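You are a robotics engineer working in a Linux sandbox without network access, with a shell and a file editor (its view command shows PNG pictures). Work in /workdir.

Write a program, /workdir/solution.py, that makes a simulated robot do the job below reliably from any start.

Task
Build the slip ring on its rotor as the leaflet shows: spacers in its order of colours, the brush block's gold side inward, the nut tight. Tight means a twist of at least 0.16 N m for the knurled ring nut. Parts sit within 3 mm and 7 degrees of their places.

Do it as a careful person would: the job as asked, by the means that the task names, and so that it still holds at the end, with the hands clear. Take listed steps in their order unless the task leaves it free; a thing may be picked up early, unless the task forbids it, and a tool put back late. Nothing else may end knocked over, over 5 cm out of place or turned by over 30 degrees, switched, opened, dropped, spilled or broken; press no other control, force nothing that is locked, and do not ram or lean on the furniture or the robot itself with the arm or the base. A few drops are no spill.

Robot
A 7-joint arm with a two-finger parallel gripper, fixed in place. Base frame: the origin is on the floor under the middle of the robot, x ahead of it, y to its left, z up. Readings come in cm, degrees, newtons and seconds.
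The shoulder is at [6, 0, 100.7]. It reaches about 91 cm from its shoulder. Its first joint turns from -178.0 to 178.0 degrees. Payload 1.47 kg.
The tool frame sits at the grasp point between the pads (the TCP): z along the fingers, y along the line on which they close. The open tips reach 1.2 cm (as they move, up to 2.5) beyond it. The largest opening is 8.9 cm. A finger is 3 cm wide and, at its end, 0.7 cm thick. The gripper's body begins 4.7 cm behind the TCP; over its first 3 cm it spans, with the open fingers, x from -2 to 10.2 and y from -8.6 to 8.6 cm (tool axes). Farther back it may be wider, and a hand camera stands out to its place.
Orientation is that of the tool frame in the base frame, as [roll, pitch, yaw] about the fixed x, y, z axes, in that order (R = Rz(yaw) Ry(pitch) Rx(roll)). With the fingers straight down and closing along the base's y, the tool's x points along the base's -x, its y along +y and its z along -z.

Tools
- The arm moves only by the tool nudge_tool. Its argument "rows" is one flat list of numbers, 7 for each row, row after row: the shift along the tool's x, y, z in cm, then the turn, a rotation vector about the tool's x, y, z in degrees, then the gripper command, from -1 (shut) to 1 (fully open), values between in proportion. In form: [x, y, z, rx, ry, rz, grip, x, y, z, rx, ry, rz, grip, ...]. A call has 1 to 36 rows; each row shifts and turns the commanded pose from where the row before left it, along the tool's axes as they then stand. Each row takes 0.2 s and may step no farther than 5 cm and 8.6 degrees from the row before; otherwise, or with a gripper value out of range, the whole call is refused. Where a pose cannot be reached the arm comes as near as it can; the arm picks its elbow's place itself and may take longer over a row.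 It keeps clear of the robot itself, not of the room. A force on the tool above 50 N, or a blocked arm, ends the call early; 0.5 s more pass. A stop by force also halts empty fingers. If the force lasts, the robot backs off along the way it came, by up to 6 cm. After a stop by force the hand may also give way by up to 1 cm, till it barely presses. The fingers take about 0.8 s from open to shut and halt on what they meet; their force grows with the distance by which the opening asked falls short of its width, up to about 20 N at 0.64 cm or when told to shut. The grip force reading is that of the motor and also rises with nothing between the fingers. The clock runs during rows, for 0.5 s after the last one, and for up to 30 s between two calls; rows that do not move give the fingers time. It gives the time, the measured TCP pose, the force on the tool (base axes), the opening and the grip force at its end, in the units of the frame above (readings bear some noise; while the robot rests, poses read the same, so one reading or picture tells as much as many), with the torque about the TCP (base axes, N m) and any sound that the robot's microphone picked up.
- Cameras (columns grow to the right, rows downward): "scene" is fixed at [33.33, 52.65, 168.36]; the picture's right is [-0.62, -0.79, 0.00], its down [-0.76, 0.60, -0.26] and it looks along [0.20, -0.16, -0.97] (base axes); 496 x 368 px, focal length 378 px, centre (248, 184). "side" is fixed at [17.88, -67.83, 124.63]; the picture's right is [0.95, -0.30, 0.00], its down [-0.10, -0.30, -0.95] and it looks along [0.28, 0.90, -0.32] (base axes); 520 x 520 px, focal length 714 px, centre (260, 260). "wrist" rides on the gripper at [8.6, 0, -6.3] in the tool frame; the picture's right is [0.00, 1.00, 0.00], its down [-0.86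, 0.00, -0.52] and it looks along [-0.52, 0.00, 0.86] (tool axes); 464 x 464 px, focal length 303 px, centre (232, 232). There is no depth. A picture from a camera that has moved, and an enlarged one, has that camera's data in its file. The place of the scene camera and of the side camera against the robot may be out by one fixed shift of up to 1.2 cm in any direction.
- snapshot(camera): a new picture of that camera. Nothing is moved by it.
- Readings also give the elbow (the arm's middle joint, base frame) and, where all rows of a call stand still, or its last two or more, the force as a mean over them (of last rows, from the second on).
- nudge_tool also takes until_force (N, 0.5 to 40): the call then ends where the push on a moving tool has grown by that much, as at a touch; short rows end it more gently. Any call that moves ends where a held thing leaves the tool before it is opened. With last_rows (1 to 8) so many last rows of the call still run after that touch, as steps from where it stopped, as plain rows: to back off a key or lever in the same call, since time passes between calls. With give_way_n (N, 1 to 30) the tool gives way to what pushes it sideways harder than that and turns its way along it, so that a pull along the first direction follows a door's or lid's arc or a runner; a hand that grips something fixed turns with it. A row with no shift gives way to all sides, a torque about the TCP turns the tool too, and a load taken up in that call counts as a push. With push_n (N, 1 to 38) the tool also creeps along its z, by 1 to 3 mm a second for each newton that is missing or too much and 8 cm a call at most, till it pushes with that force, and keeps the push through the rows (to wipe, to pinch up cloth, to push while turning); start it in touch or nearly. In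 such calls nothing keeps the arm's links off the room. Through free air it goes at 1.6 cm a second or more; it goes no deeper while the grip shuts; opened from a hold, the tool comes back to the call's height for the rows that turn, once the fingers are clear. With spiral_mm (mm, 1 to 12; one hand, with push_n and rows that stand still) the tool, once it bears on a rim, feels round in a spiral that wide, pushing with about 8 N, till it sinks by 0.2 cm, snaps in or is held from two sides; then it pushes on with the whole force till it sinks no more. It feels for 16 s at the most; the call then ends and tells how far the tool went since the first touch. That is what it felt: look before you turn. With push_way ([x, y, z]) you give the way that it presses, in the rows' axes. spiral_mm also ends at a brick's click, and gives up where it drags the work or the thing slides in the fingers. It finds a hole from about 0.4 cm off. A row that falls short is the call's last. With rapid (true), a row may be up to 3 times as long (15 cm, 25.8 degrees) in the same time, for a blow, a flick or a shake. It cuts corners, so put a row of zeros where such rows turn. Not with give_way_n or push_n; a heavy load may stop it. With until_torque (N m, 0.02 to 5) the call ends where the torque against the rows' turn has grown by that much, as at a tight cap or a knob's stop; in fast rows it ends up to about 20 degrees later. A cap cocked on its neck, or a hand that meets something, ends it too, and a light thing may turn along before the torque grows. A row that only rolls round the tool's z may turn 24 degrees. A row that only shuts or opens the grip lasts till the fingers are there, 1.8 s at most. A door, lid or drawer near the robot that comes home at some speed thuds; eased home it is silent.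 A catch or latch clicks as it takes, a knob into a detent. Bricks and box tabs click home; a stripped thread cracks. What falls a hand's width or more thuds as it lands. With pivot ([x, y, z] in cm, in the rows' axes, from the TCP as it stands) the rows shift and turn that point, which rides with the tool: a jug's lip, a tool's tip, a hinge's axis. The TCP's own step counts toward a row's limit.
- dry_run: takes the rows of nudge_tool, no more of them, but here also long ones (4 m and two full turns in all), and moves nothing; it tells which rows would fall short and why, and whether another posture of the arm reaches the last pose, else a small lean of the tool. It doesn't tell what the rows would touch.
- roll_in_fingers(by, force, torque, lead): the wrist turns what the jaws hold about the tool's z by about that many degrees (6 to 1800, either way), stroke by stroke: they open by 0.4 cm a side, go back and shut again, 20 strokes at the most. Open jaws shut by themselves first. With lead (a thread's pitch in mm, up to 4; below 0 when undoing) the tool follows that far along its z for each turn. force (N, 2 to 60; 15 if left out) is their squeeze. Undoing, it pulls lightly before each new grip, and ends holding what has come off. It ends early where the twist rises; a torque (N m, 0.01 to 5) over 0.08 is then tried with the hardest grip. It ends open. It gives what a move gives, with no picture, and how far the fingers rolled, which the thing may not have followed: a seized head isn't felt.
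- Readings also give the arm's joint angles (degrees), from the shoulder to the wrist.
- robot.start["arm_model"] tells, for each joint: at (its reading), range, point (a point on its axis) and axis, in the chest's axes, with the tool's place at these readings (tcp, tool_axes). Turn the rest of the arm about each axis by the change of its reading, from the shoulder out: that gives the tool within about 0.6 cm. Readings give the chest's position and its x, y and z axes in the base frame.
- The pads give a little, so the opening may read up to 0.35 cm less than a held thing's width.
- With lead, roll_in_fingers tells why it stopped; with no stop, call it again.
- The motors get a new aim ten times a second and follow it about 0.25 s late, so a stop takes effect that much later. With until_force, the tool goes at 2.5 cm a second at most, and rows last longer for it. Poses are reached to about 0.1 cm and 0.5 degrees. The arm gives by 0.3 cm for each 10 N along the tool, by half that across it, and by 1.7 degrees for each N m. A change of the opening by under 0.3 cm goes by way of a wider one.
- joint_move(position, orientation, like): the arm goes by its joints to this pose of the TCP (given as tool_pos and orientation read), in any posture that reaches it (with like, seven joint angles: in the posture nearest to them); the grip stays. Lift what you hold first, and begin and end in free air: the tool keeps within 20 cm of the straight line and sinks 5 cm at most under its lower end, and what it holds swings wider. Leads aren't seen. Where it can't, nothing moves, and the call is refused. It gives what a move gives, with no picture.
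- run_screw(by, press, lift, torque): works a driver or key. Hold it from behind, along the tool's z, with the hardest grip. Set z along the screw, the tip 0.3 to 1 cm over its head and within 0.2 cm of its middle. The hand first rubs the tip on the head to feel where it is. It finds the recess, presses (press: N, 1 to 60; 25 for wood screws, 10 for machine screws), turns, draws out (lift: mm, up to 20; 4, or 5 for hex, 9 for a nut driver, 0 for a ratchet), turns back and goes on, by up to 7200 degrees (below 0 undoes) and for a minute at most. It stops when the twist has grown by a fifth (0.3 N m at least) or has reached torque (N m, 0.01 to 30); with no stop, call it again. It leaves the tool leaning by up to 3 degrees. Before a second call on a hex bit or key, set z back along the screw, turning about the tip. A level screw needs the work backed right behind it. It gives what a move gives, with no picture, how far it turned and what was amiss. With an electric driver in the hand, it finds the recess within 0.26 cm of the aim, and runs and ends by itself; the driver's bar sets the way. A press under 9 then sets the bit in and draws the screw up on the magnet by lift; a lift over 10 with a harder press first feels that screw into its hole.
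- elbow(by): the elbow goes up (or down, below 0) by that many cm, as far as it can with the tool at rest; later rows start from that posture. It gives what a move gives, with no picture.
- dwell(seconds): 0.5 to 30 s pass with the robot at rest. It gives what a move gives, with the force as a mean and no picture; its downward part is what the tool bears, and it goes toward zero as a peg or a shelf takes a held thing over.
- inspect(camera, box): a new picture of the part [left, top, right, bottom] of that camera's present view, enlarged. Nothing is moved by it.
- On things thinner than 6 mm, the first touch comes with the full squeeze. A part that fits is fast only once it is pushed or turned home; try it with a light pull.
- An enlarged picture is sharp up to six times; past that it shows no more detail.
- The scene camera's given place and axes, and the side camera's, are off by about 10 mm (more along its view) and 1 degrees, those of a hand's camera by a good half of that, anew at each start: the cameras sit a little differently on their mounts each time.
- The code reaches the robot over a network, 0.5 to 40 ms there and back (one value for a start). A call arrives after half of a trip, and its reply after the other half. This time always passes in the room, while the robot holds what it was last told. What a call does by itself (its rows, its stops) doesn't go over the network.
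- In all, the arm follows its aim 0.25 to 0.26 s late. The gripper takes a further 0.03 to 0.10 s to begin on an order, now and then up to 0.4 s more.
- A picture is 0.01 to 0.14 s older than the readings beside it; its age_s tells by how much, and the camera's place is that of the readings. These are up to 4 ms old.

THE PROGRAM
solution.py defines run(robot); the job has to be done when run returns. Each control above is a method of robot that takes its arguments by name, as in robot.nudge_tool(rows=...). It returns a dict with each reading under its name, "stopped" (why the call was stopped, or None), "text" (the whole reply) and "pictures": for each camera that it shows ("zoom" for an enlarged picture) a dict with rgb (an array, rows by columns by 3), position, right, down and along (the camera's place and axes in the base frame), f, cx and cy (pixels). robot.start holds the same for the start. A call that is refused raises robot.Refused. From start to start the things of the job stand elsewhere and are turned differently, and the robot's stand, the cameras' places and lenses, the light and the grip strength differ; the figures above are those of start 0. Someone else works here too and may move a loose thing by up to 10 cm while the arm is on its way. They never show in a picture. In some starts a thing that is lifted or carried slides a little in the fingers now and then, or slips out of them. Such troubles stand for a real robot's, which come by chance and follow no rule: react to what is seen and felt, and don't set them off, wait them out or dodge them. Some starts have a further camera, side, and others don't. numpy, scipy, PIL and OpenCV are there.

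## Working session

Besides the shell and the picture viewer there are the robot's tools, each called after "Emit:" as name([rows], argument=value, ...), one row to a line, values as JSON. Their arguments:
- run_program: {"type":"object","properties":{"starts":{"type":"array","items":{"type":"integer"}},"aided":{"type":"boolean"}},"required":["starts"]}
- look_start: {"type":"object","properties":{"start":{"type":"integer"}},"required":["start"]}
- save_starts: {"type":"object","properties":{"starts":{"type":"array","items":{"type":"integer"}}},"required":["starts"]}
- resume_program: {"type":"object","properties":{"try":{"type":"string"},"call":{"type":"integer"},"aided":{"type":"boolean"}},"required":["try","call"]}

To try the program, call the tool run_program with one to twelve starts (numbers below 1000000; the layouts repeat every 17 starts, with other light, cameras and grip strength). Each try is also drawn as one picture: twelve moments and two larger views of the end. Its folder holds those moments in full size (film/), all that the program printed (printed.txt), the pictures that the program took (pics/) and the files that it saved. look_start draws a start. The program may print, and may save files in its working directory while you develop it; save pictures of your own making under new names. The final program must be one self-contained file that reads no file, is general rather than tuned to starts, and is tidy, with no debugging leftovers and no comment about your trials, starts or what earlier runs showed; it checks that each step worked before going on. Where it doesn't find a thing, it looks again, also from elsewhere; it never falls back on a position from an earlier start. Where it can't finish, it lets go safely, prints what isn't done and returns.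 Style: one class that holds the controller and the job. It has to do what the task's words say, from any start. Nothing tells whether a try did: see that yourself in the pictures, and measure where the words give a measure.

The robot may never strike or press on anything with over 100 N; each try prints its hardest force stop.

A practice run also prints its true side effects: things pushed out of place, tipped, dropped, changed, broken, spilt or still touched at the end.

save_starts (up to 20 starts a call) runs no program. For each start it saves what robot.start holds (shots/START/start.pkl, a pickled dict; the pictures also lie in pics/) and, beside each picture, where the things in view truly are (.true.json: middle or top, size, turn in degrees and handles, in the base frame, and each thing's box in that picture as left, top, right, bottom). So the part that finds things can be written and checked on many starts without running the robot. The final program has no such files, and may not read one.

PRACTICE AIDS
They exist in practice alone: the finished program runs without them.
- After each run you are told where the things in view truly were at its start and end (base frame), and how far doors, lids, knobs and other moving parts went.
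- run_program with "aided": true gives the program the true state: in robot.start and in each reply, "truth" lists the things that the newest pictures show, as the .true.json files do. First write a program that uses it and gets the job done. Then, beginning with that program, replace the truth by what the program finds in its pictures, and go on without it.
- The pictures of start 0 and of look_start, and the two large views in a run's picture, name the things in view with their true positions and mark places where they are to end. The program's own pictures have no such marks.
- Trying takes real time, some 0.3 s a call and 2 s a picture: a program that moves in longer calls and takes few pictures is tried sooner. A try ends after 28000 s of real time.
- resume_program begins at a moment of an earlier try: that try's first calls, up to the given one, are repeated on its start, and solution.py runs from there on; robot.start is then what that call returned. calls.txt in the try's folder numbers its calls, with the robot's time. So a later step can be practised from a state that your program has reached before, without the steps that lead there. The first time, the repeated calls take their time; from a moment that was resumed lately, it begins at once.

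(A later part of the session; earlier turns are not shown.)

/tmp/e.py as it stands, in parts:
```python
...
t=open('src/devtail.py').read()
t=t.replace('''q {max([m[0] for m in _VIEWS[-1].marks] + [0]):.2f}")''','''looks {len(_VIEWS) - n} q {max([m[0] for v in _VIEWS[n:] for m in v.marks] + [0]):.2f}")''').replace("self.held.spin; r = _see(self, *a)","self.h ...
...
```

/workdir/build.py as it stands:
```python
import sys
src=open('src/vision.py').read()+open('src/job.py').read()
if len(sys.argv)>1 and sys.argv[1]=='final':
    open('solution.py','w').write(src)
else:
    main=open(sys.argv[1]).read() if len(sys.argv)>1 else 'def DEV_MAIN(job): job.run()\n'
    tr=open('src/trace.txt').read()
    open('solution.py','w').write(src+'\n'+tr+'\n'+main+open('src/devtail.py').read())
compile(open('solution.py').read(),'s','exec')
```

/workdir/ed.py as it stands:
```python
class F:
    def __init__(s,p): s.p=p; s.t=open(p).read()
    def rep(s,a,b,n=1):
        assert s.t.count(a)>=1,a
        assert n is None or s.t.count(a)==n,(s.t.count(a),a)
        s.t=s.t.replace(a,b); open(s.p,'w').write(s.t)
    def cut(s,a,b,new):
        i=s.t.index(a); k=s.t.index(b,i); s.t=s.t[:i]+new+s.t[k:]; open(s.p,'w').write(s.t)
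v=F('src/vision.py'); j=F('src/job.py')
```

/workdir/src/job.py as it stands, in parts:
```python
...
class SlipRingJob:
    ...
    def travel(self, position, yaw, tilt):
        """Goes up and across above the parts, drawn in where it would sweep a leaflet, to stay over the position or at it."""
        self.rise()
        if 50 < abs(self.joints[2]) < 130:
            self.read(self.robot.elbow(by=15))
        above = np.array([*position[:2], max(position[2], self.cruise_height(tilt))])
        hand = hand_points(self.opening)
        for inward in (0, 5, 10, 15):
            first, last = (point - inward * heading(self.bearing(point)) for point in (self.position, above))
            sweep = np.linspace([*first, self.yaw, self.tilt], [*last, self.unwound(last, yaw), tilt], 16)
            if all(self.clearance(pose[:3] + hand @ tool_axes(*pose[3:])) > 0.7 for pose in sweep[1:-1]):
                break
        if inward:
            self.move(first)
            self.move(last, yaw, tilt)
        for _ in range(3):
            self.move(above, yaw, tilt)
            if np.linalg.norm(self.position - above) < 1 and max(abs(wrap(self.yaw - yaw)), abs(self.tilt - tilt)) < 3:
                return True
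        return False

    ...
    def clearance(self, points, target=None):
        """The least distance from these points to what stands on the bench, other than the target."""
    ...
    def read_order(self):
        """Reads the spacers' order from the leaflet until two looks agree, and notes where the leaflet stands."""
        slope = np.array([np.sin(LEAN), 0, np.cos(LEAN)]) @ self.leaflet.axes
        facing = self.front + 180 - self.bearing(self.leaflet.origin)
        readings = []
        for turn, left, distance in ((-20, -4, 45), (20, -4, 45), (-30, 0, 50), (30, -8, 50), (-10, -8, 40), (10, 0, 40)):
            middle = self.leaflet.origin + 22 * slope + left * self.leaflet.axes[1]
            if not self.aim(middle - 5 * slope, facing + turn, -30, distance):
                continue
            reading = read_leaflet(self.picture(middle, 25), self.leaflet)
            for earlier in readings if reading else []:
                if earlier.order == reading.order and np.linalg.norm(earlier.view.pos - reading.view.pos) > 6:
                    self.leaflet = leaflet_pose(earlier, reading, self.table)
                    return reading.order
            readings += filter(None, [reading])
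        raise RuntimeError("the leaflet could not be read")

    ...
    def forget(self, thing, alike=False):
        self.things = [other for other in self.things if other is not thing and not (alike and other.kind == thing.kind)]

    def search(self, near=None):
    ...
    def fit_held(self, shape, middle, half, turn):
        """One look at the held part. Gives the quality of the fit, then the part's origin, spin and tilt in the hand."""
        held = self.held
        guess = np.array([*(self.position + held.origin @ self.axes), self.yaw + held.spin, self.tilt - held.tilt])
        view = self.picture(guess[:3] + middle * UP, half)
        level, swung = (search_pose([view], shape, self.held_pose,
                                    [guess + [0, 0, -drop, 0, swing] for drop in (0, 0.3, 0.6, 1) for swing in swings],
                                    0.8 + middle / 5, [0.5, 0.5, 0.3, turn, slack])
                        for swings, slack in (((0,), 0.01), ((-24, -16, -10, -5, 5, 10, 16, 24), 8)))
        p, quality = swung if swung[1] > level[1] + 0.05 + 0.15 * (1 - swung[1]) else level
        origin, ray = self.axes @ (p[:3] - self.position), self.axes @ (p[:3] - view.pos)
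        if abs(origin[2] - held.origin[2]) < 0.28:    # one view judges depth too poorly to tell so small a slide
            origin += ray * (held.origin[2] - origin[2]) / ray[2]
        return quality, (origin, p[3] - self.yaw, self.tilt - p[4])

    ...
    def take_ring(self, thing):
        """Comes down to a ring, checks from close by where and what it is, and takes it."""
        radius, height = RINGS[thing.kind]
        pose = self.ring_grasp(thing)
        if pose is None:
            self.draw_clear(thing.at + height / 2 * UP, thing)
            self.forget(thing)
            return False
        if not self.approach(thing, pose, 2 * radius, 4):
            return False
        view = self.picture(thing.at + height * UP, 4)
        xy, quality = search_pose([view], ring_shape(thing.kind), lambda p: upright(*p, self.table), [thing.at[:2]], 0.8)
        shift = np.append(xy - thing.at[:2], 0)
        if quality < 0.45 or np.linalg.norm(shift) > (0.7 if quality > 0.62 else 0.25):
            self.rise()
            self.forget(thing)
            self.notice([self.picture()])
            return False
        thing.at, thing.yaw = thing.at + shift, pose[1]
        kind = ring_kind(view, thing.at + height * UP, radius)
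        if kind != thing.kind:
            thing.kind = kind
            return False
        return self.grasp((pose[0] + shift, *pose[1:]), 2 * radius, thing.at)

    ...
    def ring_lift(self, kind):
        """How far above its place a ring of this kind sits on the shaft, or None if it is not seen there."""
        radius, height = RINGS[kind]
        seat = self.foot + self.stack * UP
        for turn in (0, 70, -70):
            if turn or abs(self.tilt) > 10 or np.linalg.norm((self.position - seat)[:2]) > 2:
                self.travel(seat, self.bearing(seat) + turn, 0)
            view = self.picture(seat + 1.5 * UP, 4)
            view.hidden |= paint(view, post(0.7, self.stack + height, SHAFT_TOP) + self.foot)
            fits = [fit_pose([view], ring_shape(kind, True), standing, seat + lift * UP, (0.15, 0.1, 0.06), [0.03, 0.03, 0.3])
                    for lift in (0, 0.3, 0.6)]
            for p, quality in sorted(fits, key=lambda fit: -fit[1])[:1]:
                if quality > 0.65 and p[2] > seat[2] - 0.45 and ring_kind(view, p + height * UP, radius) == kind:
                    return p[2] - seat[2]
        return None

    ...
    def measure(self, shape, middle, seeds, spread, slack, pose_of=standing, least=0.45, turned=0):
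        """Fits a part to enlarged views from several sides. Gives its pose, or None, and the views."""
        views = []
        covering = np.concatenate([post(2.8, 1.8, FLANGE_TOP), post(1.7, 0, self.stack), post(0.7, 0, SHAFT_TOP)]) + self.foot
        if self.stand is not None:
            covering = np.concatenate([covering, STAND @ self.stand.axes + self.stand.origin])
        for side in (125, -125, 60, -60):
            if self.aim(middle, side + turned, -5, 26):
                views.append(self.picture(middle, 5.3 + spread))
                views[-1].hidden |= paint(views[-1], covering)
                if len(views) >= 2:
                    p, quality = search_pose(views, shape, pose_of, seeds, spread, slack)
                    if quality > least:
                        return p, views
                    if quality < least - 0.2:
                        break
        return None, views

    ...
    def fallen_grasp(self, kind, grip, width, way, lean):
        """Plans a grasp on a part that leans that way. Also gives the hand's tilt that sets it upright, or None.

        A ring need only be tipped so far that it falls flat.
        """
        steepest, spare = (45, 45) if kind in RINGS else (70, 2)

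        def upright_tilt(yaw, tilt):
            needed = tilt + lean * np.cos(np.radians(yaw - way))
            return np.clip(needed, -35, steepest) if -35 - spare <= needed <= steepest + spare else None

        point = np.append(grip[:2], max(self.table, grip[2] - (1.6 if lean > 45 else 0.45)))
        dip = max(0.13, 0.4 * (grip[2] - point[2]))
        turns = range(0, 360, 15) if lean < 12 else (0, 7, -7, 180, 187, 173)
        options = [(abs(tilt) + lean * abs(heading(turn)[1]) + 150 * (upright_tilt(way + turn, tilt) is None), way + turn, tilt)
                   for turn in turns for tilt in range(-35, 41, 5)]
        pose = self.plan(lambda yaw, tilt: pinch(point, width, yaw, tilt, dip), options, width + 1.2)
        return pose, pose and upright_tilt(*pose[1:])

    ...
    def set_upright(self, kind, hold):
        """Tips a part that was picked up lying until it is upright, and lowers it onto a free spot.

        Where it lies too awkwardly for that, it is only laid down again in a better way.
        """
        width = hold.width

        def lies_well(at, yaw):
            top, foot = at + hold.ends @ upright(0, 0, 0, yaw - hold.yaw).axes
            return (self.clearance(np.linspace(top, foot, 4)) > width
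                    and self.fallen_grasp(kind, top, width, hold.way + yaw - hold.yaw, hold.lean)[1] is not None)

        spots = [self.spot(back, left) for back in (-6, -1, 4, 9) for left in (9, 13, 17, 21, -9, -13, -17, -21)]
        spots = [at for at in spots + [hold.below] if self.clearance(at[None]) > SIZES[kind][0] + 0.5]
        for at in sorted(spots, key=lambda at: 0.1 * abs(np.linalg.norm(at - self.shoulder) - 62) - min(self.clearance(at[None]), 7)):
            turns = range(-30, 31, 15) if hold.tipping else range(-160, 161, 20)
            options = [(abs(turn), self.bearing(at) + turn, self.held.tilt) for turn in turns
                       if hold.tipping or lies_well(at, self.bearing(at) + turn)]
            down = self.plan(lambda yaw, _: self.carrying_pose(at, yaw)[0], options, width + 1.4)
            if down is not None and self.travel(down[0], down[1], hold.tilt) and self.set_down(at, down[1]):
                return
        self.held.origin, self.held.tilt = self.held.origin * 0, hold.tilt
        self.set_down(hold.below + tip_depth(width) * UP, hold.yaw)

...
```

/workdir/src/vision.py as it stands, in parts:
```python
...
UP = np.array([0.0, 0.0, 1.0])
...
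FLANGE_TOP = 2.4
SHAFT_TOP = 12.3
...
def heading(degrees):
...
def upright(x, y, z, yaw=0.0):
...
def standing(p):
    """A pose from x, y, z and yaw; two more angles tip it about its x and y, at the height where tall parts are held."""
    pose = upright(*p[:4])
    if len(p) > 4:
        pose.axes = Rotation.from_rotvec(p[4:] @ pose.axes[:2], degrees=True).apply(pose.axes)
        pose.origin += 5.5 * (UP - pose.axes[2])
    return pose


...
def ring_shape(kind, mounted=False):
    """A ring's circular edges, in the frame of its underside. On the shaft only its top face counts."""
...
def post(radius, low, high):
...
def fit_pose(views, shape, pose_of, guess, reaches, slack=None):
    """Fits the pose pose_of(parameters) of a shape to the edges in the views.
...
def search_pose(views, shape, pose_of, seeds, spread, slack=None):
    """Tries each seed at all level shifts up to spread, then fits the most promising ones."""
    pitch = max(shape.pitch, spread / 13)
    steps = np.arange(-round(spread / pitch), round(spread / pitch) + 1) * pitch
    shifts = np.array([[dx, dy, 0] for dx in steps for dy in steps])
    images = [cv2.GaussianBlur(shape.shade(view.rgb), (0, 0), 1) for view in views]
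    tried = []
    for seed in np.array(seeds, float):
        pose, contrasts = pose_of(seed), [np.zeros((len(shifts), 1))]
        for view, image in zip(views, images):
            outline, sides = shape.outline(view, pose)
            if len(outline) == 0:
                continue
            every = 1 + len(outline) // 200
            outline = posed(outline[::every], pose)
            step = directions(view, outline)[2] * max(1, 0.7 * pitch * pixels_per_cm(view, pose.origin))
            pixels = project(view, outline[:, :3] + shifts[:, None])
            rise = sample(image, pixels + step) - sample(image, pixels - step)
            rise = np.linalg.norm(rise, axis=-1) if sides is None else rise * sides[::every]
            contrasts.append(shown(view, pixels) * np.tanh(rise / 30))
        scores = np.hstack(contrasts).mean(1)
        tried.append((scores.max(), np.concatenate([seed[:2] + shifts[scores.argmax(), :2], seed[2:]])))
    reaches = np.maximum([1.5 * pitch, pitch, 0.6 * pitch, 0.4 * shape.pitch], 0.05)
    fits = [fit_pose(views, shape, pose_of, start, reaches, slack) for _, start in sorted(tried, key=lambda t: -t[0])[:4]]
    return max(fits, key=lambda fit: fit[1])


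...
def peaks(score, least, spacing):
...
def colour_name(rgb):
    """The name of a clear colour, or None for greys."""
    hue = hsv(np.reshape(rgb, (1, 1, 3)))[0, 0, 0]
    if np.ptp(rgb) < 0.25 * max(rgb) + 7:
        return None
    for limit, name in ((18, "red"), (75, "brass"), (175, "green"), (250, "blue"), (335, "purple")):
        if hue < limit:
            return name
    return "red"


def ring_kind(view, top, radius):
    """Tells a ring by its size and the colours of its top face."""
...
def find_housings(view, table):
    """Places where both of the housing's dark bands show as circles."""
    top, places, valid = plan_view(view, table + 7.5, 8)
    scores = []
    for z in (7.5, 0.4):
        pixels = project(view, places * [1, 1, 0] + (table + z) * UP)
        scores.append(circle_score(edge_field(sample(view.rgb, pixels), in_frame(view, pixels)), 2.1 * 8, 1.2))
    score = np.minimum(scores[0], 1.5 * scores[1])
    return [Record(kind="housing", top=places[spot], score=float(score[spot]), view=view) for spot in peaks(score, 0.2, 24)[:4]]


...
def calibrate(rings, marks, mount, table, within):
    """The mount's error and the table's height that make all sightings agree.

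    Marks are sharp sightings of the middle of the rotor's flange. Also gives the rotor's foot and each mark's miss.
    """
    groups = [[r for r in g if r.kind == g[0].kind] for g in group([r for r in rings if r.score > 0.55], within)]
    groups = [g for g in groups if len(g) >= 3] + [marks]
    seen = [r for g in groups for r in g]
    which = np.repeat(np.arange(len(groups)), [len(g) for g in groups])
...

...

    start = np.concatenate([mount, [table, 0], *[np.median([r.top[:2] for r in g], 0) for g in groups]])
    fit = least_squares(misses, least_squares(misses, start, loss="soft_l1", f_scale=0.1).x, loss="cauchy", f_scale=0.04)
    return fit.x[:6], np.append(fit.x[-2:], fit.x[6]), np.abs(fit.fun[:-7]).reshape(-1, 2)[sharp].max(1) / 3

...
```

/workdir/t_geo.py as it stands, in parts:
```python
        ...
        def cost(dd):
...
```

```bash
cd /workdir && python3 - <<'E'
from ed import *
v.rep('"""A pose from x, y, z and yaw; two more angles tip it about its x and y, at the height where tall parts are held."""','"""A pose from x, y, z and yaw; two more angles tip it about its x and y, where tall parts are held."""')
v.rep('''    fits = [fit_pose(views, shape, pose_of, start, reaches, slack) for _, start in sorted(tried, key=lambda t: -t[0])[:4]]
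''','''    tried.sort(key=lambda t: -t[0])
    fits = [fit_pose(views, shape, pose_of, start, reaches, slack) for _, start in tried[:4]]
''')
v.rep('''    return [Record(kind="housing", top=places[spot], score=float(score[spot]), view=view) for spot in peaks(score, 0.2, 24)[:4]]''','''    return [Record(kind="housing", top=places[spot], score=float(score[spot]), view=view)
            for spot in peaks(score, 0.2, 24)[:4]]''')
v.rep('''    fit = least_squares(misses, least_squares(misses, start, loss="soft_l1", f_scale=0.1).x, loss="cauchy", f_scale=0.04)
''','''    rough = least_squares(misses, start, loss="soft_l1", f_scale=0.1)
    fit = least_squares(misses, rough.x, loss="cauchy", f_scale=0.04)
''')
j.rep('"""Goes up and across above the parts, drawn in where it would sweep a leaflet, to stay over the position or at it."""','"""Goes up and across to above the position, drawn in where the hand would sweep a leaflet."""')
j.rep('''        for turn, left, distance in ((-20, -4, 45), (20, -4, 45), (-30, 0, 50), (30, -8, 50), (-10, -8, 40), (10, 0, 40)):''','''        for turn, left, distance in ((-20, -4, 45), (20, -4, 45), (-30, 0, 50),
                                     (30, -8, 50), (-10, -8, 40), (10, 0, 40)):''')
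j.rep('''        self.things = [other for other in self.things if other is not thing and not (alike and other.kind == thing.kind)]''','''        self.things = [other for other in self.things
                       if other is not thing and not (alike and other.kind == thing.kind)]''')
j.rep('"""One look at the held part. Gives the quality of the fit, then the part\'s origin, spin and tilt in the hand."""','"""One look at the held part. Gives the fit\'s quality, then the part\'s origin, spin and tilt in the hand."""')
j.rep('''        xy, quality = search_pose([view], ring_shape(thing.kind), lambda p: upright(*p, self.table), [thing.at[:2]], 0.8)''','''        shape = ring_shape(thing.kind)
        xy, quality = search_pose([view], shape, lambda p: upright(*p, self.table), [thing.at[:2]], 0.8)''')
j.cut('''            fits = [fit_pose([view], ring_shape(kind, True)''','''        return None

    def seat_ring''','''            fits = [fit_pose([view], ring_shape(kind, True), standing, seat + lift * UP, (0.15, 0.1, 0.06),
                             [0.03, 0.03, 0.3]) for lift in (0, 0.3, 0.6)]
            p, quality = max(fits, key=lambda fit: fit[1])
            if quality > 0.65 and p[2] > seat[2] - 0.45 and ring_kind(view, p + height * UP, radius) == kind:
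                return p[2] - seat[2]
''')
j.rep('''        covering = np.concatenate([post(2.8, 1.8, FLANGE_TOP), post(1.7, 0, self.stack), post(0.7, 0, SHAFT_TOP)]) + self.foot
''','''        rotor = [post(2.8, 1.8, FLANGE_TOP), post(1.7, 0, self.stack), post(0.7, 0, SHAFT_TOP)]
        covering = np.concatenate(rotor) + self.foot
''')
j.rep('''        options = [(abs(tilt) + lean * abs(heading(turn)[1]) + 150 * (upright_tilt(way + turn, tilt) is None), way + turn, tilt)
                   for turn in turns''','''        options = [(abs(tilt) + lean * abs(heading(turn)[1]) + 150 * (upright_tilt(way + turn, tilt) is None),
                    way + turn, tilt) for turn in turns''')
j.rep('''        for at in sorted(spots, key=lambda at: 0.1 * abs(np.linalg.norm(at - self.shoulder) - 62) - min(self.clearance(at[None]), 7)):
''','''        for at in sorted(spots, key=cost):
''')
j.rep('''        spots = [self.spot(back, left) for back in (-6, -1, 4, 9)''','''        def cost(at):
            return 0.1 * abs(np.linalg.norm(at - self.shoulder) - 62) - min(self.clearance(at[None]), 7)

        spots = [self.spot(back, left) for back in (-6, -1, 4, 9)''')
E
awk 'length>120{print FNR": "$0}' src/vision.py src/job.py; sed -n 284,304p src/job.py; grep -n "#" src/job.py src/vision.py | grep -v '^\S*\s*#' | cut -c1-150; python3 build.py; cp -r src src_old6
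```

```text
            for turn in (0, 35, -35, 70, -70, 105, -105, 140, -140):
                point = np.append(self.shoulder[:2], self.table) + radius * heading(first + turn)
                if abs(first + turn) < 100 and self.aim(point, 0, 31, 44):
                    view = self.picture()
                    plate = find_plate(view, self.table)
                    if plate is not None:
                        self.foot = np.append(plate[:2], self.table)
                        self.front = wrap(plate[2] + 180 * (abs(wrap(plate[2] - self.bearing(plate))) > 90))
                        self.leaflet = upright(*self.spot(16, 0), self.front)
                        return view
        raise RuntimeError("the rotor was not found")

    def calibrate_camera(self, views):
        """Looks at the rotor from all round, which gives its place and the error of the camera's mount."""
        marks = []
        for side, tilt, distance in ((0, 25, 32), (80, 0, 27), (155, -20, 33), (-155, 0, 26), (-80, -10, 33),
                                     (-30, 15, 27), (40, 10, 30), (120, 10, 30), (-120, 0, 30)):
            if not self.aim(self.foot + 3 * UP, side, tilt, distance):
                continue
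            views.append(self.picture())
            plate = find_plate(views[-1], self.table)
src/job.py:53:        self.mount = np.zeros(6)    # error of the hand camera's mount
src/job.py:55:        self.foot = None            # the rotor's axis on the bench
src/job.py:56:        self.front = None           # the direction from the rotor to the leaflet
src/job.py:57:        self.leaflet = None         # pose of the middle of the leaflet's lower edge
src/job.py:58:        self.things = []            # what lies loose on the bench
src/job.py:62:        self.stack = FLANGE_TOP     # height of what is on the shaft
src/job.py:63:        self.stand = None           # pose of the brush block's stand once it is empty
src/job.py:64:        self.housing = None         # pose of the housing once it is on
src/job.py:491:        if abs(origin[2] - held.origin[2]) < 0.28:    # one view judges depth too poorly to tell so small a slide
src/vision.py:23:OUTLINES = {"housing": [(2.5, 7.9), (3.6, 5.7)], "block": [(1.3, 7.1), (2.8, 1.9)]}    # with pocket or stand
src/vision.py:32:NUT_TORQUES = (0.2,) * 6 + (0.18,) * 3 + (0.17,) * 2    # N m, call by call; a weak grip may slip before the higher one
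src/vision.py:256:        if abs(eye[2]) < 0.25 * np.linalg.norm(eye):    # seen edge on, the circles on its face merge into one line
```

Emit:
run_program(starts=[413,414,415,416,417,429,446,463,427,444,421,423])

```text
start 413: the program ran to its end; ended at 950 s after 423 calls; force stops 0; side effects: none; picture: runs/031_start413/film.png
truly, at the start (base frame, cm): ball bearing middle [18.9, 55.8, 74.5], turned -164.0 degrees; red spacer middle [32.7, 39.0, 74.4], turned -90.0 degrees; brass contact ring middle [40.2, 74.7, 74.4], turned 14.0 degrees; purple spacer middle [53.3, 49.2, 74.4], turned 19.0 degrees; brass contact ring middle [32.7, 60.4, 74.4], turned 89.0 degrees; green spacer middle [58.9, 45.6, 74.4], turned -123.0 degrees; brass contact ring middle [32.2, 48.0, 74.4], turned 154.0 degrees; blue spacer middle [35.6, 67.8, 74.4], turned 51.0 degrees; ball bearing middle [41.6, 52.4, 74.5], turned -27.0 degrees; clear housing middle [50.8, 26.9, 77.9], turned -140.0 degrees; orange brush block middle [62.9, 31.8, 77.7], turned -15.0 degrees; end cover middle [56.1, 15.8, 74.4], turned 131.0 degrees; knurled ring nut middle [56.5, 35.6, 74.6], turned -61.0 degrees; slip ring rotor middle [44.9, 42.1, 80.4], turned -45.0 degrees; brush stand middle [62.9, 31.8, 74.9], turned -15.0 degrees
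truly, at the end (base frame, cm): ball bearing middle [44.9, 42.1, 83.7], turned 164.0 degrees; red spacer middle [44.9, 42.1, 77.8], turned -95.0 degrees; brass contact ring middle [44.9, 42.1, 82.0], turned 24.0 degrees; purple spacer middle [44.9, 42.1, 79.5], turned 69.0 degrees; brass contact ring middle [44.9, 42.0, 80.3], turned 69.0 degrees; green spacer middle [44.9, 42.1, 81.1], turned -71.0 degrees; brass contact ring middle [44.9, 42.1, 78.6], turned 140.0 degrees; blue spacer middle [44.9, 42.1, 82.8], turned 31.0 degrees; ball bearing middle [44.9, 42.1, 76.9], turned -58.0 degrees; clear housing middle [44.5, 41.6, 80.3], turned -47.0 degrees; orange brush block middle [43.0, 40.2, 80.5], turned -47.0 degrees; end cover middle [44.9, 42.1, 84.7], turned 158.0 degrees; knurled ring nut middle [44.9, 42.1, 85.8], turned -13.0 degrees; slip ring rotor middle [44.9, 42.1, 80.4], turned -46.0 degrees; brush stand middle [62.9, 31.8, 74.9], turned -15.0 degrees; leaflet middle [64.3, 61.4, 87.3], turned -45.0 degrees
The slip ring is built and its nut is tight.

start 414: the program ran to its end; ended at 900 s after 394 calls; force stops 0; side effects: none; picture: runs/031_start414/film.png
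truly, at the start (base frame, cm): ball bearing middle [48.5, 56.3, 74.5], turned -172.0 degrees; red spacer middle [27.7, 69.4, 74.4], turned -95.0 degrees; brass contact ring middle [26.2, 57.2, 74.4], turned 170.0 degrees; purple spacer middle [35.9, 60.0, 74.4], turned -104.0 degrees; brass contact ring middle [42.3, 54.5, 74.4], turned -112.0 degrees; green spacer middle [24.1, 45.4, 74.4], turned -54.0 degrees; brass contact ring middle [45.0, 34.6, 74.4], turned -144.0 degrees; blue spacer middle [15.6, 64.0, 74.4], turned 17.0 degrees; ball bearing middle [50.5, 39.9, 74.5], turned -87.0 degrees; clear housing middle [29.3, 49.4, 77.9], turned 55.0 degrees; orange brush block middle [58.2, 30.7, 77.7], turned -7.0 degrees; end cover middle [63.1, 37.4, 74.4], turned 138.0 degrees; knurled ring nut middle [34.6, 41.4, 74.6], turned -79.0 degrees; slip ring rotor middle [41.4, 45.6, 80.4], turned -45.0 degrees; brush stand middle [58.2, 30.7, 74.9], turned -7.0 degrees; blue lead middle [66.5, 17.0, 74.2]
truly, at the end (base frame, cm): ball bearing middle [41.4, 45.6, 83.7], turned 146.0 degrees; red spacer middle [41.4, 45.6, 77.8], turned -108.0 degrees; brass contact ring middle [41.4, 45.6, 82.0], turned 130.0 degrees; purple spacer middle [41.4, 45.6, 79.5], turned -119.0 degrees; brass contact ring middle [41.4, 45.6, 78.6], turned -112.0 degrees; green spacer middle [41.4, 45.6, 81.1], turned 139.0 degrees; brass contact ring middle [41.4, 45.6, 80.3], turned -135.0 degrees; blue spacer middle [41.4, 45.6, 82.8], turned -61.0 degrees; ball bearing middle [41.4, 45.6, 76.9], turned -61.0 degrees; clear housing middle [40.9, 45.2, 80.3], turned -46.0 degrees; orange brush block middle [39.5, 43.8, 80.5], turned -46.0 degrees; end cover middle [41.3, 45.6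, 84.7], turned 159.0 degrees; knurled ring nut middle [41.4, 45.6, 85.8], turned -96.0 degrees; slip ring rotor middle [41.4, 45.6, 80.4], turned -46.0 degrees; brush stand middle [58.1, 30.7, 74.9], turned -7.0 degrees; leaflet middle [60.7, 65.0, 87.3], turned -45.0 degrees
The slip ring is built and its nut is tight.

start 415: the program ran to its end; ended at 730 s after 339 calls; force stops 0; side effects: none; picture: runs/031_start415/film.png
truly, at the start (base frame, cm): ball bearing middle [27.8, 34.1, 74.5], turned -95.0 degrees; red spacer middle [32.1, 28.5, 74.4], turned 107.0 degrees; brass contact ring middle [22.1, 49.6, 74.4], turned 84.0 degrees; purple spacer middle [36.4, 43.8, 74.4], turned -74.0 degrees; brass contact ring middle [16.9, 37.8, 74.4], turned -17.0 degrees; green spacer middle [8.6, 47.1, 74.4], turned -99.0 degrees; brass contact ring middle [24.1, 55.7, 74.4], turned -86.0 degrees; blue spacer middle [23.3, 42.0, 74.4], turned -143.0 degrees; ball bearing middle [41.0, 47.8, 74.5], turned -111.0 degrees; clear housing middle [41.5, 19.5, 77.9], turned 88.0 degrees; orange brush block middle [54.5, 36.9, 77.7], turned -51.0 degrees; end cover middle [57.1, 26.6, 74.4], turned 57.0 degrees; knurled ring nut middle [44.6, 12.0, 74.6], turned -111.0 degrees; slip ring rotor middle [37.8, 35.0, 80.4], turned -45.0 degrees; leaflet middle [56.0, 54.3, 87.3], turned -46.0 degrees; brush stand middle [54.5, 36.9, 74.9], turned -51.0 degrees
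truly, at the end (base frame, cm): ball bearing middle [37.8, 35.0, 76.9], turned -109.0 degrees; red spacer middle [37.8, 35.0, 77.8], turned 51.0 degrees; brass contact ring middle [37.8, 35.0, 78.6], turned 56.0 degrees; purple spacer middle [37.8, 35.0, 79.5], turned -111.0 degrees; brass contact ring middle [37.8, 35.0, 80.3], turned -42.0 degrees; green spacer middle [37.8, 35.0, 81.1], turned -138.0 degrees; brass contact ring middle [37.8, 35.0, 82.0], turned -110.0 degrees; blue spacer middle [37.8, 35.0, 82.8], turned -164.0 degrees; ball bearing middle [37.8, 35.0, 83.7], turned -167.0 degrees; clear housing middle [37.4, 34.6, 80.3], turned -44.0 degrees; orange brush block middle [36.0, 33.1, 80.5], turned -44.0 degrees; end cover middle [37.8, 35.0, 84.7], turned 88.0 degrees; knurled ring nut middle [37.8, 35.0, 85.8], turned -72.0 degrees; slip ring rotor middle [37.8, 35.0, 80.4], turned -44.0 degrees; brush stand middle [54.5, 36.9, 74.9], turned -51.0 degrees; leaflet middle [56.0, 54.3, 87.3], turned -46.0 degrees
The slip ring is built and its nut is tight.

start 416: the program ran to its end; ended at 52 s after 36 calls; force stops 0; side effects: none; picture: runs/031_start416/film.png
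truly, at the start (base frame, cm): ball bearing middle [30.2, 58.1, 74.5], turned -28.0 degrees; red spacer middle [49.1, 23.1, 74.4], turned 12.0 degrees; brass contact ring middle [62.6, 32.7, 74.4], turned 66.0 degrees; purple spacer middle [33.4, 36.6, 74.4], turned 124.0 degrees; brass contact ring middle [38.2, 47.4, 74.4], turned -56.0 degrees; green spacer middle [38.2, 39.6, 74.4], turned -139.0 degrees; brass contact ring middle [44.8, 51.4, 74.4], turned -162.0 degrees; blue spacer middle [43.8, 62.3, 74.4], turned -161.0 degrees; ball bearing middle [29.1, 41.8, 74.5], turned -122.0 degrees; clear housing middle [41.7, 30.8, 77.9], turned 41.0 degrees; orange brush block middle [61.2, 14.2, 77.7], turned -28.0 degrees; end cover middle [76.4, 21.4, 74.4], turned -4.0 degrees; knurled ring nut middle [58.9, 25.9, 74.6], turned -118.0 degrees; slip ring rotor middle [52.0, 35.0, 80.4], turned -45.0 degrees; scrap tray middle [15.9, 59.0, 75.4], turned -45.0 degrees
truly, at the end (base frame, cm): ball bearing middle [30.2, 58.1, 74.5], turned -28.0 degrees; red spacer middle [49.1, 23.1, 74.4], turned 12.0 degrees; brass contact ring middle [62.6, 32.7, 74.4], turned 66.0 degrees; purple spacer middle [33.4, 36.6, 74.4], turned 124.0 degrees; brass contact ring middle [38.2, 47.4, 74.4], turned -56.0 degrees; green spacer middle [38.2, 39.6, 74.4], turned -139.0 degrees; brass contact ring middle [44.8, 51.4, 74.4], turned -162.0 degrees; blue spacer middle [43.8, 62.3, 74.4], turned -161.0 degrees; ball bearing middle [29.1, 41.8, 74.5], turned -122.0 degrees; clear housing middle [41.7, 30.8, 77.9], turned 41.0 degrees; orange brush block middle [61.2, 14.2, 77.7], turned -28.0 degrees; end cover middle [76.4, 21.4, 74.4], turned -4.0 degrees; knurled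 ring nut middle [58.9, 25.9, 74.6], turned -118.0 degrees; slip ring rotor middle [52.0, 35.0, 80.4], turned -45.0 degrees; brush stand middle [61.2, 14.2, 74.9], turned -28.0 degrees; leaflet middle [71.8, 53.1, 87.3], turned -45.0 degrees
Stopped at the whole slip ring: the hand's camera could not be calibrated. Not done: the whole slip ring.

start 417: the program ran to its end; ended at 744 s after 338 calls; force stops 0; side effects: none; picture: runs/031_start417/film.png
truly, at the start (base frame, cm): ball bearing middle [28.7, 44.9, 74.5], turned 36.0 degrees; red spacer middle [13.1, 44.5, 74.4], turned -79.0 degrees; brass contact ring middle [35.5, 24.7, 74.4], turned 105.0 degrees; purple spacer middle [42.2, 28.6, 74.4], turned 151.0 degrees; brass contact ring middle [45.0, 38.1, 74.4], turned -96.0 degrees; green spacer middle [21.3, 41.8, 74.4], turned -37.0 degrees; brass contact ring middle [16.4, 57.2, 74.4], turned 110.0 degrees; blue spacer middle [34.8, 46.5, 74.4], turned -158.0 degrees; ball bearing middle [8.2, 38.7, 74.5], turned 57.0 degrees; clear housing middle [39.7, 19.7, 77.9], turned 47.0 degrees; orange brush block middle [49.1, 27.1, 77.7], turned -40.0 degrees; end cover middle [31.9, 14.7, 74.4], turned 59.0 degrees; knurled ring nut middle [36.0, 39.0, 74.6], turned 44.0 degrees; brush stand middle [49.1, 27.1, 74.9], turned -40.0 degrees; slip ring rotor middle [30.8, 35.0, 80.4], turned -45.0 degrees; blue lead middle [55.9, 6.4, 74.2]
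truly, at the end (base frame, cm): ball bearing middle [30.8, 35.0, 76.9], turned 30.0 degrees; red spacer middle [30.8, 35.0, 77.8], turned -104.0 degrees; brass contact ring middle [30.8, 35.0, 80.3], turned 20.0 degrees; purple spacer middle [30.8, 35.0, 79.5], turned 180.0 degrees; brass contact ring middle [30.8, 35.0, 78.6], turned -28.0 degrees; green spacer middle [30.8, 35.0, 81.1], turned -52.0 degrees; brass contact ring middle [30.7, 35.0, 82.0], turned 106.0 degrees; blue spacer middle [30.7, 35.0, 82.8], turned 158.0 degrees; ball bearing middle [30.8, 35.0, 83.7], turned 25.0 degrees; clear housing middle [30.4, 34.6, 80.3], turned -44.0 degrees; orange brush block middle [29.0, 33.1, 80.5], turned -45.0 degrees; end cover middle [30.8, 35.0, 84.7], turned 84.0 degrees; knurled ring nut middle [30.8, 35.0, 85.8], turned -106.0 degrees; slip ring rotor middle [30.8, 35.0, 80.4], turned -45.0 degrees; brush stand middle [49.1, 27.1, 74.9], turned -40.0 degrees; leaflet middle [50.1, 54.4, 87.3], turned -45.0 degrees
The slip ring is built and its nut is tight.

start 429: the program ran to its end; ended at 748 s after 341 calls; force stops 0; side effects: none; picture: runs/031_start429/film.png
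truly, at the start (base frame, cm): ball bearing middle [14.5, 55.2, 74.5], turned -157.0 degrees; red spacer middle [33.1, 42.2, 74.4], turned -121.0 degrees; brass contact ring middle [37.5, 38.1, 74.4], turned 111.0 degrees; purple spacer middle [34.2, 70.8, 74.4], turned 17.0 degrees; brass contact ring middle [31.7, 65.1, 74.4], turned -67.0 degrees; green spacer middle [40.3, 62.7, 74.4], turned -16.0 degrees; brass contact ring middle [48.2, 52.8, 74.4], turned -60.0 degrees; blue spacer middle [44.1, 57.8, 74.4], turned -145.0 degrees; ball bearing middle [32.0, 34.9, 74.5], turned -160.0 degrees; clear housing middle [65.3, 35.3, 77.9], turned 8.0 degrees; orange brush block middle [54.2, 34.9, 77.7], turned -21.0 degrees; end cover middle [23.7, 48.9, 74.4], turned 60.0 degrees; knurled ring nut middle [43.8, 28.9, 74.6], turned -147.0 degrees; slip ring rotor middle [41.4, 45.6, 80.4], turned -45.0 degrees; brush stand middle [54.2, 34.9, 74.9], turned -21.0 degrees
truly, at the end (base frame, cm): ball bearing middle [41.4, 45.6, 83.7], turned 174.0 degrees; red spacer middle [41.4, 45.6, 77.8], turned -123.0 degrees; brass contact ring middle [41.3, 45.6, 80.3], turned 62.0 degrees; purple spacer middle [41.3, 45.6, 79.5], turned 19.0 degrees; brass contact ring middle [41.3, 45.6, 82.0], turned -83.0 degrees; green spacer middle [41.3, 45.6, 81.1], turned -58.0 degrees; brass contact ring middle [41.4, 45.6, 78.6], turned -105.0 degrees; blue spacer middle [41.3, 45.6, 82.8], turned 170.0 degrees; ball bearing middle [41.4, 45.6, 76.9], turned -179.0 degrees; clear housing middle [41.0, 45.1, 80.3], turned -45.0 degrees; orange brush block middle [39.5, 43.7, 80.5], turned -46.0 degrees; end cover middle [41.3, 45.6, 84.7], turned 42.0 degrees; knurled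 ring nut middle [41.4, 45.6, 85.8], turned -122.0 degrees; slip ring rotor middle [41.4, 45.6, 80.4], turned -46.0 degrees; brush stand middle [54.2, 34.9, 74.9], turned -21.0 degrees; leaflet middle [60.7, 63.5, 87.3], turned -45.0 degrees
The slip ring is built and its nut is tight.

start 446: the program ran to its end; ended at 726 s after 331 calls; force stops 0; side effects: none; picture: runs/031_start446/film.png
truly, at the start (base frame, cm): ball bearing middle [14.5, 55.2, 74.5], turned -157.0 degrees; red spacer middle [33.1, 42.2, 74.4], turned -121.0 degrees; brass contact ring middle [37.5, 38.1, 74.4], turned 111.0 degrees; purple spacer middle [34.2, 70.8, 74.4], turned 17.0 degrees; brass contact ring middle [31.7, 65.1, 74.4], turned -67.0 degrees; green spacer middle [40.3, 62.7, 74.4], turned -16.0 degrees; brass contact ring middle [48.2, 52.8, 74.4], turned -60.0 degrees; blue spacer middle [44.1, 57.8, 74.4], turned -145.0 degrees; ball bearing middle [32.0, 34.9, 74.5], turned -160.0 degrees; clear housing middle [65.3, 35.3, 77.9], turned 8.0 degrees; orange brush block middle [54.2, 34.9, 77.7], turned -21.0 degrees; end cover middle [23.7, 48.9, 74.4], turned 60.0 degrees; knurled ring nut middle [43.8, 28.9, 74.6], turned -147.0 degrees; slip ring rotor middle [41.4, 45.6, 80.4], turned -45.0 degrees; scrap tray middle [5.3, 69.6, 75.4], turned -45.0 degrees; black clamp knob middle [-6.0, 79.5, 83.2], turned -45.0 degrees
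truly, at the end (base frame, cm): ball bearing middle [41.4, 45.6, 83.7], turned 173.0 degrees; red spacer middle [41.4, 45.6, 77.8], turned 164.0 degrees; brass contact ring middle [41.4, 45.6, 80.3], turned 63.0 degrees; purple spacer middle [41.4, 45.6, 79.5], turned 27.0 degrees; brass contact ring middle [41.3, 45.6, 82.0], turned -84.0 degrees; green spacer middle [41.4, 45.6, 81.1], turned -57.0 degrees; brass contact ring middle [41.4, 45.6, 78.6], turned -110.0 degrees; blue spacer middle [41.3, 45.6, 82.8], turned 171.0 degrees; ball bearing middle [41.4, 45.6, 76.9], turned 180.0 degrees; clear housing middle [41.0, 45.2, 80.3], turned -46.0 degrees; orange brush block middle [39.5, 43.8, 80.5], turned -46.0 degrees; end cover middle [41.4, 45.6, 84.7], turned 42.0 degrees; knurled ring nut middle [41.4, 45.6, 85.8], turned -126.0 degrees; slip ring rotor middle [41.4, 45.6, 80.4], turned -45.0 degrees; brush stand middle [54.1, 34.9, 74.9], turned -21.0 degrees; leaflet middle [60.7, 63.5, 87.3], turned -45.0 degrees
The slip ring is built and its nut is tight.

start 463: the program ran to its end; ended at 769 s after 356 calls; force stops 0; side effects: none; picture: runs/031_start463/film.png
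truly, at the start (base frame, cm): ball bearing middle [14.5, 55.2, 74.5], turned -157.0 degrees; red spacer middle [33.1, 42.2, 74.4], turned -121.0 degrees; brass contact ring middle [37.5, 38.1, 74.4], turned 111.0 degrees; purple spacer middle [34.2, 70.8, 74.4], turned 17.0 degrees; brass contact ring middle [31.7, 65.1, 74.4], turned -67.0 degrees; green spacer middle [40.3, 62.7, 74.4], turned -16.0 degrees; brass contact ring middle [48.2, 52.8, 74.4], turned -60.0 degrees; blue spacer middle [44.1, 57.8, 74.4], turned -145.0 degrees; ball bearing middle [32.0, 34.9, 74.5], turned -160.0 degrees; clear housing middle [65.3, 35.3, 77.9], turned 8.0 degrees; orange brush block middle [54.2, 34.9, 77.7], turned -21.0 degrees; end cover middle [23.7, 48.9, 74.4], turned 60.0 degrees; knurled ring nut middle [43.8, 28.9, 74.6], turned -147.0 degrees
truly, at the end (base frame, cm): ball bearing middle [41.4, 45.6, 83.7], turned 179.0 degrees; red spacer middle [41.4, 45.6, 77.8], turned 166.0 degrees; brass contact ring middle [41.4, 45.6, 80.3], turned 64.0 degrees; purple spacer middle [41.4, 45.6, 79.5], turned 21.0 degrees; brass contact ring middle [41.4, 45.6, 82.0], turned -102.0 degrees; green spacer middle [41.4, 45.6, 81.1], turned -54.0 degrees; brass contact ring middle [41.4, 45.6, 78.6], turned -106.0 degrees; blue spacer middle [41.4, 45.6, 82.8], turned 172.0 degrees; ball bearing middle [41.4, 45.6, 76.9], turned 179.0 degrees; clear housing middle [41.0, 45.2, 80.3], turned -42.0 degrees; orange brush block middle [39.6, 43.6, 80.5], turned -42.0 degrees; end cover middle [41.4, 45.6, 84.7], turned 45.0 degrees; knurled ring nut middle [41.4, 45.6, 85.8], turned -127.0 degrees; slip ring rotor middle [41.4, 45.6, 80.4], turned -44.0 degrees; brush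 stand middle [54.1, 34.8, 74.9], turned -21.0 degrees; leaflet middle [60.7, 63.5, 87.3], turned -45.0 degrees
The slip ring is built and its nut is tight.

start 427: the program ran to its end; ended at 734 s after 336 calls; force stops 0; side effects: none; picture: runs/031_start427/film.png
truly, at the start (base frame, cm): ball bearing middle [25.9, 59.2, 74.5], turned 94.0 degrees; red spacer middle [25.4, 40.0, 74.4], turned -141.0 degrees; brass contact ring middle [33.2, 46.4, 74.4], turned -157.0 degrees; purple spacer middle [53.2, 39.9, 74.4], turned -168.0 degrees; brass contact ring middle [29.8, 51.5, 74.4], turned -120.0 degrees; green spacer middle [22.5, 45.3, 74.4], turned -83.0 degrees; brass contact ring middle [34.7, 54.9, 74.4], turned 116.0 degrees; blue spacer middle [40.1, 50.4, 74.4], turned -2.0 degrees; ball bearing middle [43.0, 21.9, 74.5], turned -102.0 degrees; clear housing middle [61.2, 34.6, 77.9], turned -44.0 degrees; orange brush block middle [52.6, 25.5, 77.7], turned -54.0 degrees; end cover middle [63.9, 20.9, 74.4], turned -8.0 degrees; knurled ring nut middle [55.8, 16.5, 74.6], turned 162.0 degrees; brush stand middle [52.6, 25.5, 74.9], turned -54.0 degrees; blue lead middle [66.5, 9.9, 74.2]; slip ring rotor middle [41.4, 38.5, 80.4], turned -45.0 degrees
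truly, at the end (base frame, cm): ball bearing middle [41.4, 38.5, 83.7], turned 81.0 degrees; red spacer middle [41.4, 38.5, 77.8], turned -176.0 degrees; brass contact ring middle [41.4, 38.5, 78.6], turned 162.0 degrees; purple spacer middle [41.4, 38.5, 79.5], turned 148.0 degrees; brass contact ring middle [41.4, 38.6, 82.0], turned -135.0 degrees; green spacer middle [41.4, 38.6, 81.1], turned -104.0 degrees; brass contact ring middle [41.4, 38.5, 80.3], turned 103.0 degrees; blue spacer middle [41.4, 38.5, 82.8], turned -9.0 degrees; ball bearing middle [41.4, 38.5, 76.9], turned -113.0 degrees; clear housing middle [41.0, 38.1, 80.3], turned -41.0 degrees; orange brush block middle [39.7, 36.5, 80.5], turned -41.0 degrees; end cover middle [41.4, 38.6, 84.7], turned 41.0 degrees; knurled ring nut middle [41.4, 38.5, 85.8], turned -167.0 degrees; slip ring rotor middle [41.4, 38.5, 80.4], turned -43.0 degrees; brush stand middle [52.6, 25.5, 74.9], turned -54.0 degrees; leaflet middle [60.7, 57.9, 87.3], turned -45.0 degrees
The slip ring is built and its nut is tight.

start 444: the program ran to its end; ended at 733 s after 336 calls; force stops 0; side effects: none; picture: runs/031_start444/film.png
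truly, at the start (base frame, cm): ball bearing middle [25.9, 59.2, 74.5], turned 94.0 degrees; red spacer middle [25.4, 40.0, 74.4], turned -141.0 degrees; brass contact ring middle [33.2, 46.4, 74.4], turned -157.0 degrees; purple spacer middle [53.2, 39.9, 74.4], turned -168.0 degrees; brass contact ring middle [29.8, 51.5, 74.4], turned -120.0 degrees; green spacer middle [22.5, 45.3, 74.4], turned -83.0 degrees; brass contact ring middle [34.7, 54.9, 74.4], turned 116.0 degrees; blue spacer middle [40.1, 50.4, 74.4], turned -2.0 degrees; ball bearing middle [43.0, 21.9, 74.5], turned -102.0 degrees; clear housing middle [61.2, 34.6, 77.9], turned -44.0 degrees; orange brush block middle [52.6, 25.5, 77.7], turned -54.0 degrees; end cover middle [63.9, 20.9, 74.4], turned -8.0 degrees; knurled ring nut middle [55.8, 16.5, 74.6], turned 162.0 degrees; scrap tray middle [5.3, 62.6, 75.4], turned -45.0 degrees; black clamp knob middle [-6.0, 72.5, 83.2], turned -45.0 degrees; blue contact lid middle [-6.0, 72.5, 81.7], turned -45.0 degrees
truly, at the end (base frame, cm): ball bearing middle [41.4, 38.5, 83.7], turned 81.0 degrees; red spacer middle [41.3, 38.5, 77.8], turned -176.0 degrees; brass contact ring middle [41.4, 38.5, 78.6], turned 159.0 degrees; purple spacer middle [41.3, 38.5, 79.5], turned 130.0 degrees; brass contact ring middle [41.3, 38.5, 80.3], turned -136.0 degrees; green spacer middle [41.3, 38.5, 81.1], turned -108.0 degrees; brass contact ring middle [41.4, 38.6, 82.0], turned 102.0 degrees; blue spacer middle [41.3, 38.6, 82.8], turned -9.0 degrees; ball bearing middle [41.4, 38.5, 76.9], turned -108.0 degrees; clear housing middle [41.0, 38.0, 80.3], turned -42.0 degrees; orange brush block middle [39.6, 36.5, 80.5], turned -42.0 degrees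; end cover middle [41.4, 38.5, 84.7], turned 41.0 degrees; knurled ring nut middle [41.3, 38.6, 85.8], turned -167.0 degrees; slip ring rotor middle [41.3, 38.6, 80.4], turned -44.0 degrees; brush stand middle [52.6, 25.4, 74.9], turned -54.0 degrees; leaflet middle [60.7, 57.9, 87.3], turned -45.0 degrees
The slip ring is built and its nut is tight.

start 421: the program ran to its end; ended at 760 s after 347 calls; force stops 0; side effects: none; picture: runs/031_start421/film.png
truly, at the start (base frame, cm): ball bearing middle [48.9, 49.3, 74.5], turned -64.0 degrees; red spacer middle [45.9, 23.5, 74.4], turned 113.0 degrees; brass contact ring middle [55.0, 20.8, 74.4], turned -143.0 degrees; purple spacer middle [81.7, 19.3, 74.4], turned -127.0 degrees; brass contact ring middle [32.7, 48.5, 74.4], turned 67.0 degrees; green spacer middle [69.4, 33.6, 74.4], turned 7.0 degrees; brass contact ring middle [38.6, 51.9, 74.4], turned -57.0 degrees; blue spacer middle [59.5, 45.7, 74.4], turned -21.0 degrees; ball bearing middle [66.1, 28.3, 74.5], turned -129.0 degrees; clear housing middle [61.2, 14.6, 77.9], turned -144.0 degrees; orange brush block middle [68.5, 11.7, 77.7], turned -49.0 degrees; end cover middle [44.8, 31.2, 74.4], turned -26.0 degrees; knurled ring nut middle [60.8, 37.6, 74.6], turned 180.0 degrees; scrap tray middle [19.4, 55.5, 75.4], turned -45.0 degrees; black clamp knob middle [8.1, 65.4, 83.2], turned -45.0 degrees; blue contact lid middle [8.1, 65.4, 81.7], turned -45.0 degrees
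truly, at the end (base frame, cm): ball bearing middle [55.5, 31.5, 83.7], turned -78.0 degrees; red spacer middle [55.5, 31.5, 77.8], turned 144.0 degrees; brass contact ring middle [55.5, 31.5, 78.6], turned -113.0 degrees; purple spacer middle [55.5, 31.5, 79.5], turned -107.0 degrees; brass contact ring middle [55.5, 31.5, 82.0], turned 43.0 degrees; green spacer middle [55.5, 31.4, 81.1], turned 41.0 degrees; brass contact ring middle [55.5, 31.4, 80.3], turned -81.0 degrees; blue spacer middle [55.5, 31.4, 82.8], turned -28.0 degrees; ball bearing middle [55.5, 31.5, 76.9], turned -113.0 degrees; clear housing middle [55.1, 31.1, 80.3], turned -44.0 degrees; orange brush block middle [53.7, 29.6, 80.5], turned -44.0 degrees; end cover middle [55.5, 31.4, 84.7], turned -142.0 degrees; knurled ring nut middle [55.5, 31.5, 85.8], turned -179.0 degrees; slip ring rotor middle [55.5, 31.5, 80.4], turned -44.0 degrees; brush stand middle [68.4, 11.7, 74.9], turned -49.0 degrees; leaflet middle [74.6, 49.9, 87.3], turned -45.0 degrees
The slip ring is built and its nut is tight.

start 423: the program ran to its end; ended at 738 s after 332 calls; force stops 0; side effects: none; picture: runs/031_start423/film.png
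truly, at the start (base frame, cm): ball bearing middle [50.4, 51.5, 74.5], turned 4.0 degrees; red spacer middle [40.1, 49.6, 74.4], turned 85.0 degrees; brass contact ring middle [54.6, 46.5, 74.4], turned 70.0 degrees; purple spacer middle [34.2, 45.3, 74.4], turned 112.0 degrees; brass contact ring middle [27.0, 40.6, 74.4], turned -160.0 degrees; green spacer middle [42.9, 32.4, 74.4], turned 48.0 degrees; brass contact ring middle [59.2, 43.8, 74.4], turned 135.0 degrees; blue spacer middle [66.5, 36.2, 74.4], turned -150.0 degrees; ball bearing middle [40.2, 40.8, 74.5], turned -32.0 degrees; clear housing middle [64.3, 12.9, 77.9], turned -73.0 degrees; orange brush block middle [73.7, 29.0, 77.7], turned -13.0 degrees; end cover middle [55.8, 17.8, 74.4], turned 26.0 degrees; knurled ring nut middle [48.2, 26.2, 74.6], turned 131.0 degrees
truly, at the end (base frame, cm): ball bearing middle [52.0, 35.0, 83.7], turned -67.0 degrees; red spacer middle [52.0, 35.0, 77.8], turned 68.0 degrees; brass contact ring middle [52.0, 35.0, 80.3], turned 114.0 degrees; purple spacer middle [52.0, 35.0, 79.5], turned 92.0 degrees; brass contact ring middle [52.0, 35.0, 82.0], turned 177.0 degrees; green spacer middle [52.0, 35.0, 81.1], turned 24.0 degrees; brass contact ring middle [52.0, 35.0, 78.6], turned 180.0 degrees; blue spacer middle [52.0, 35.0, 82.8], turned -114.0 degrees; ball bearing middle [52.0, 35.0, 76.9], turned -44.0 degrees; clear housing middle [51.6, 34.6, 80.3], turned -44.0 degrees; orange brush block middle [50.2, 33.0, 80.5], turned -44.0 degrees; end cover middle [52.0, 35.0, 84.7], turned 44.0 degrees; knurled ring nut middle [52.0, 35.0, 85.8], turned -74.0 degrees; slip ring rotor middle [52.0, 35.0, 80.4], turned -43.0 degrees; brush stand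 middle [73.7, 29.0, 74.9], turned -13.0 degrees; leaflet middle [72.0, 52.7, 87.3], turned -43.0 degrees
The slip ring is built and its nut is tight.
```

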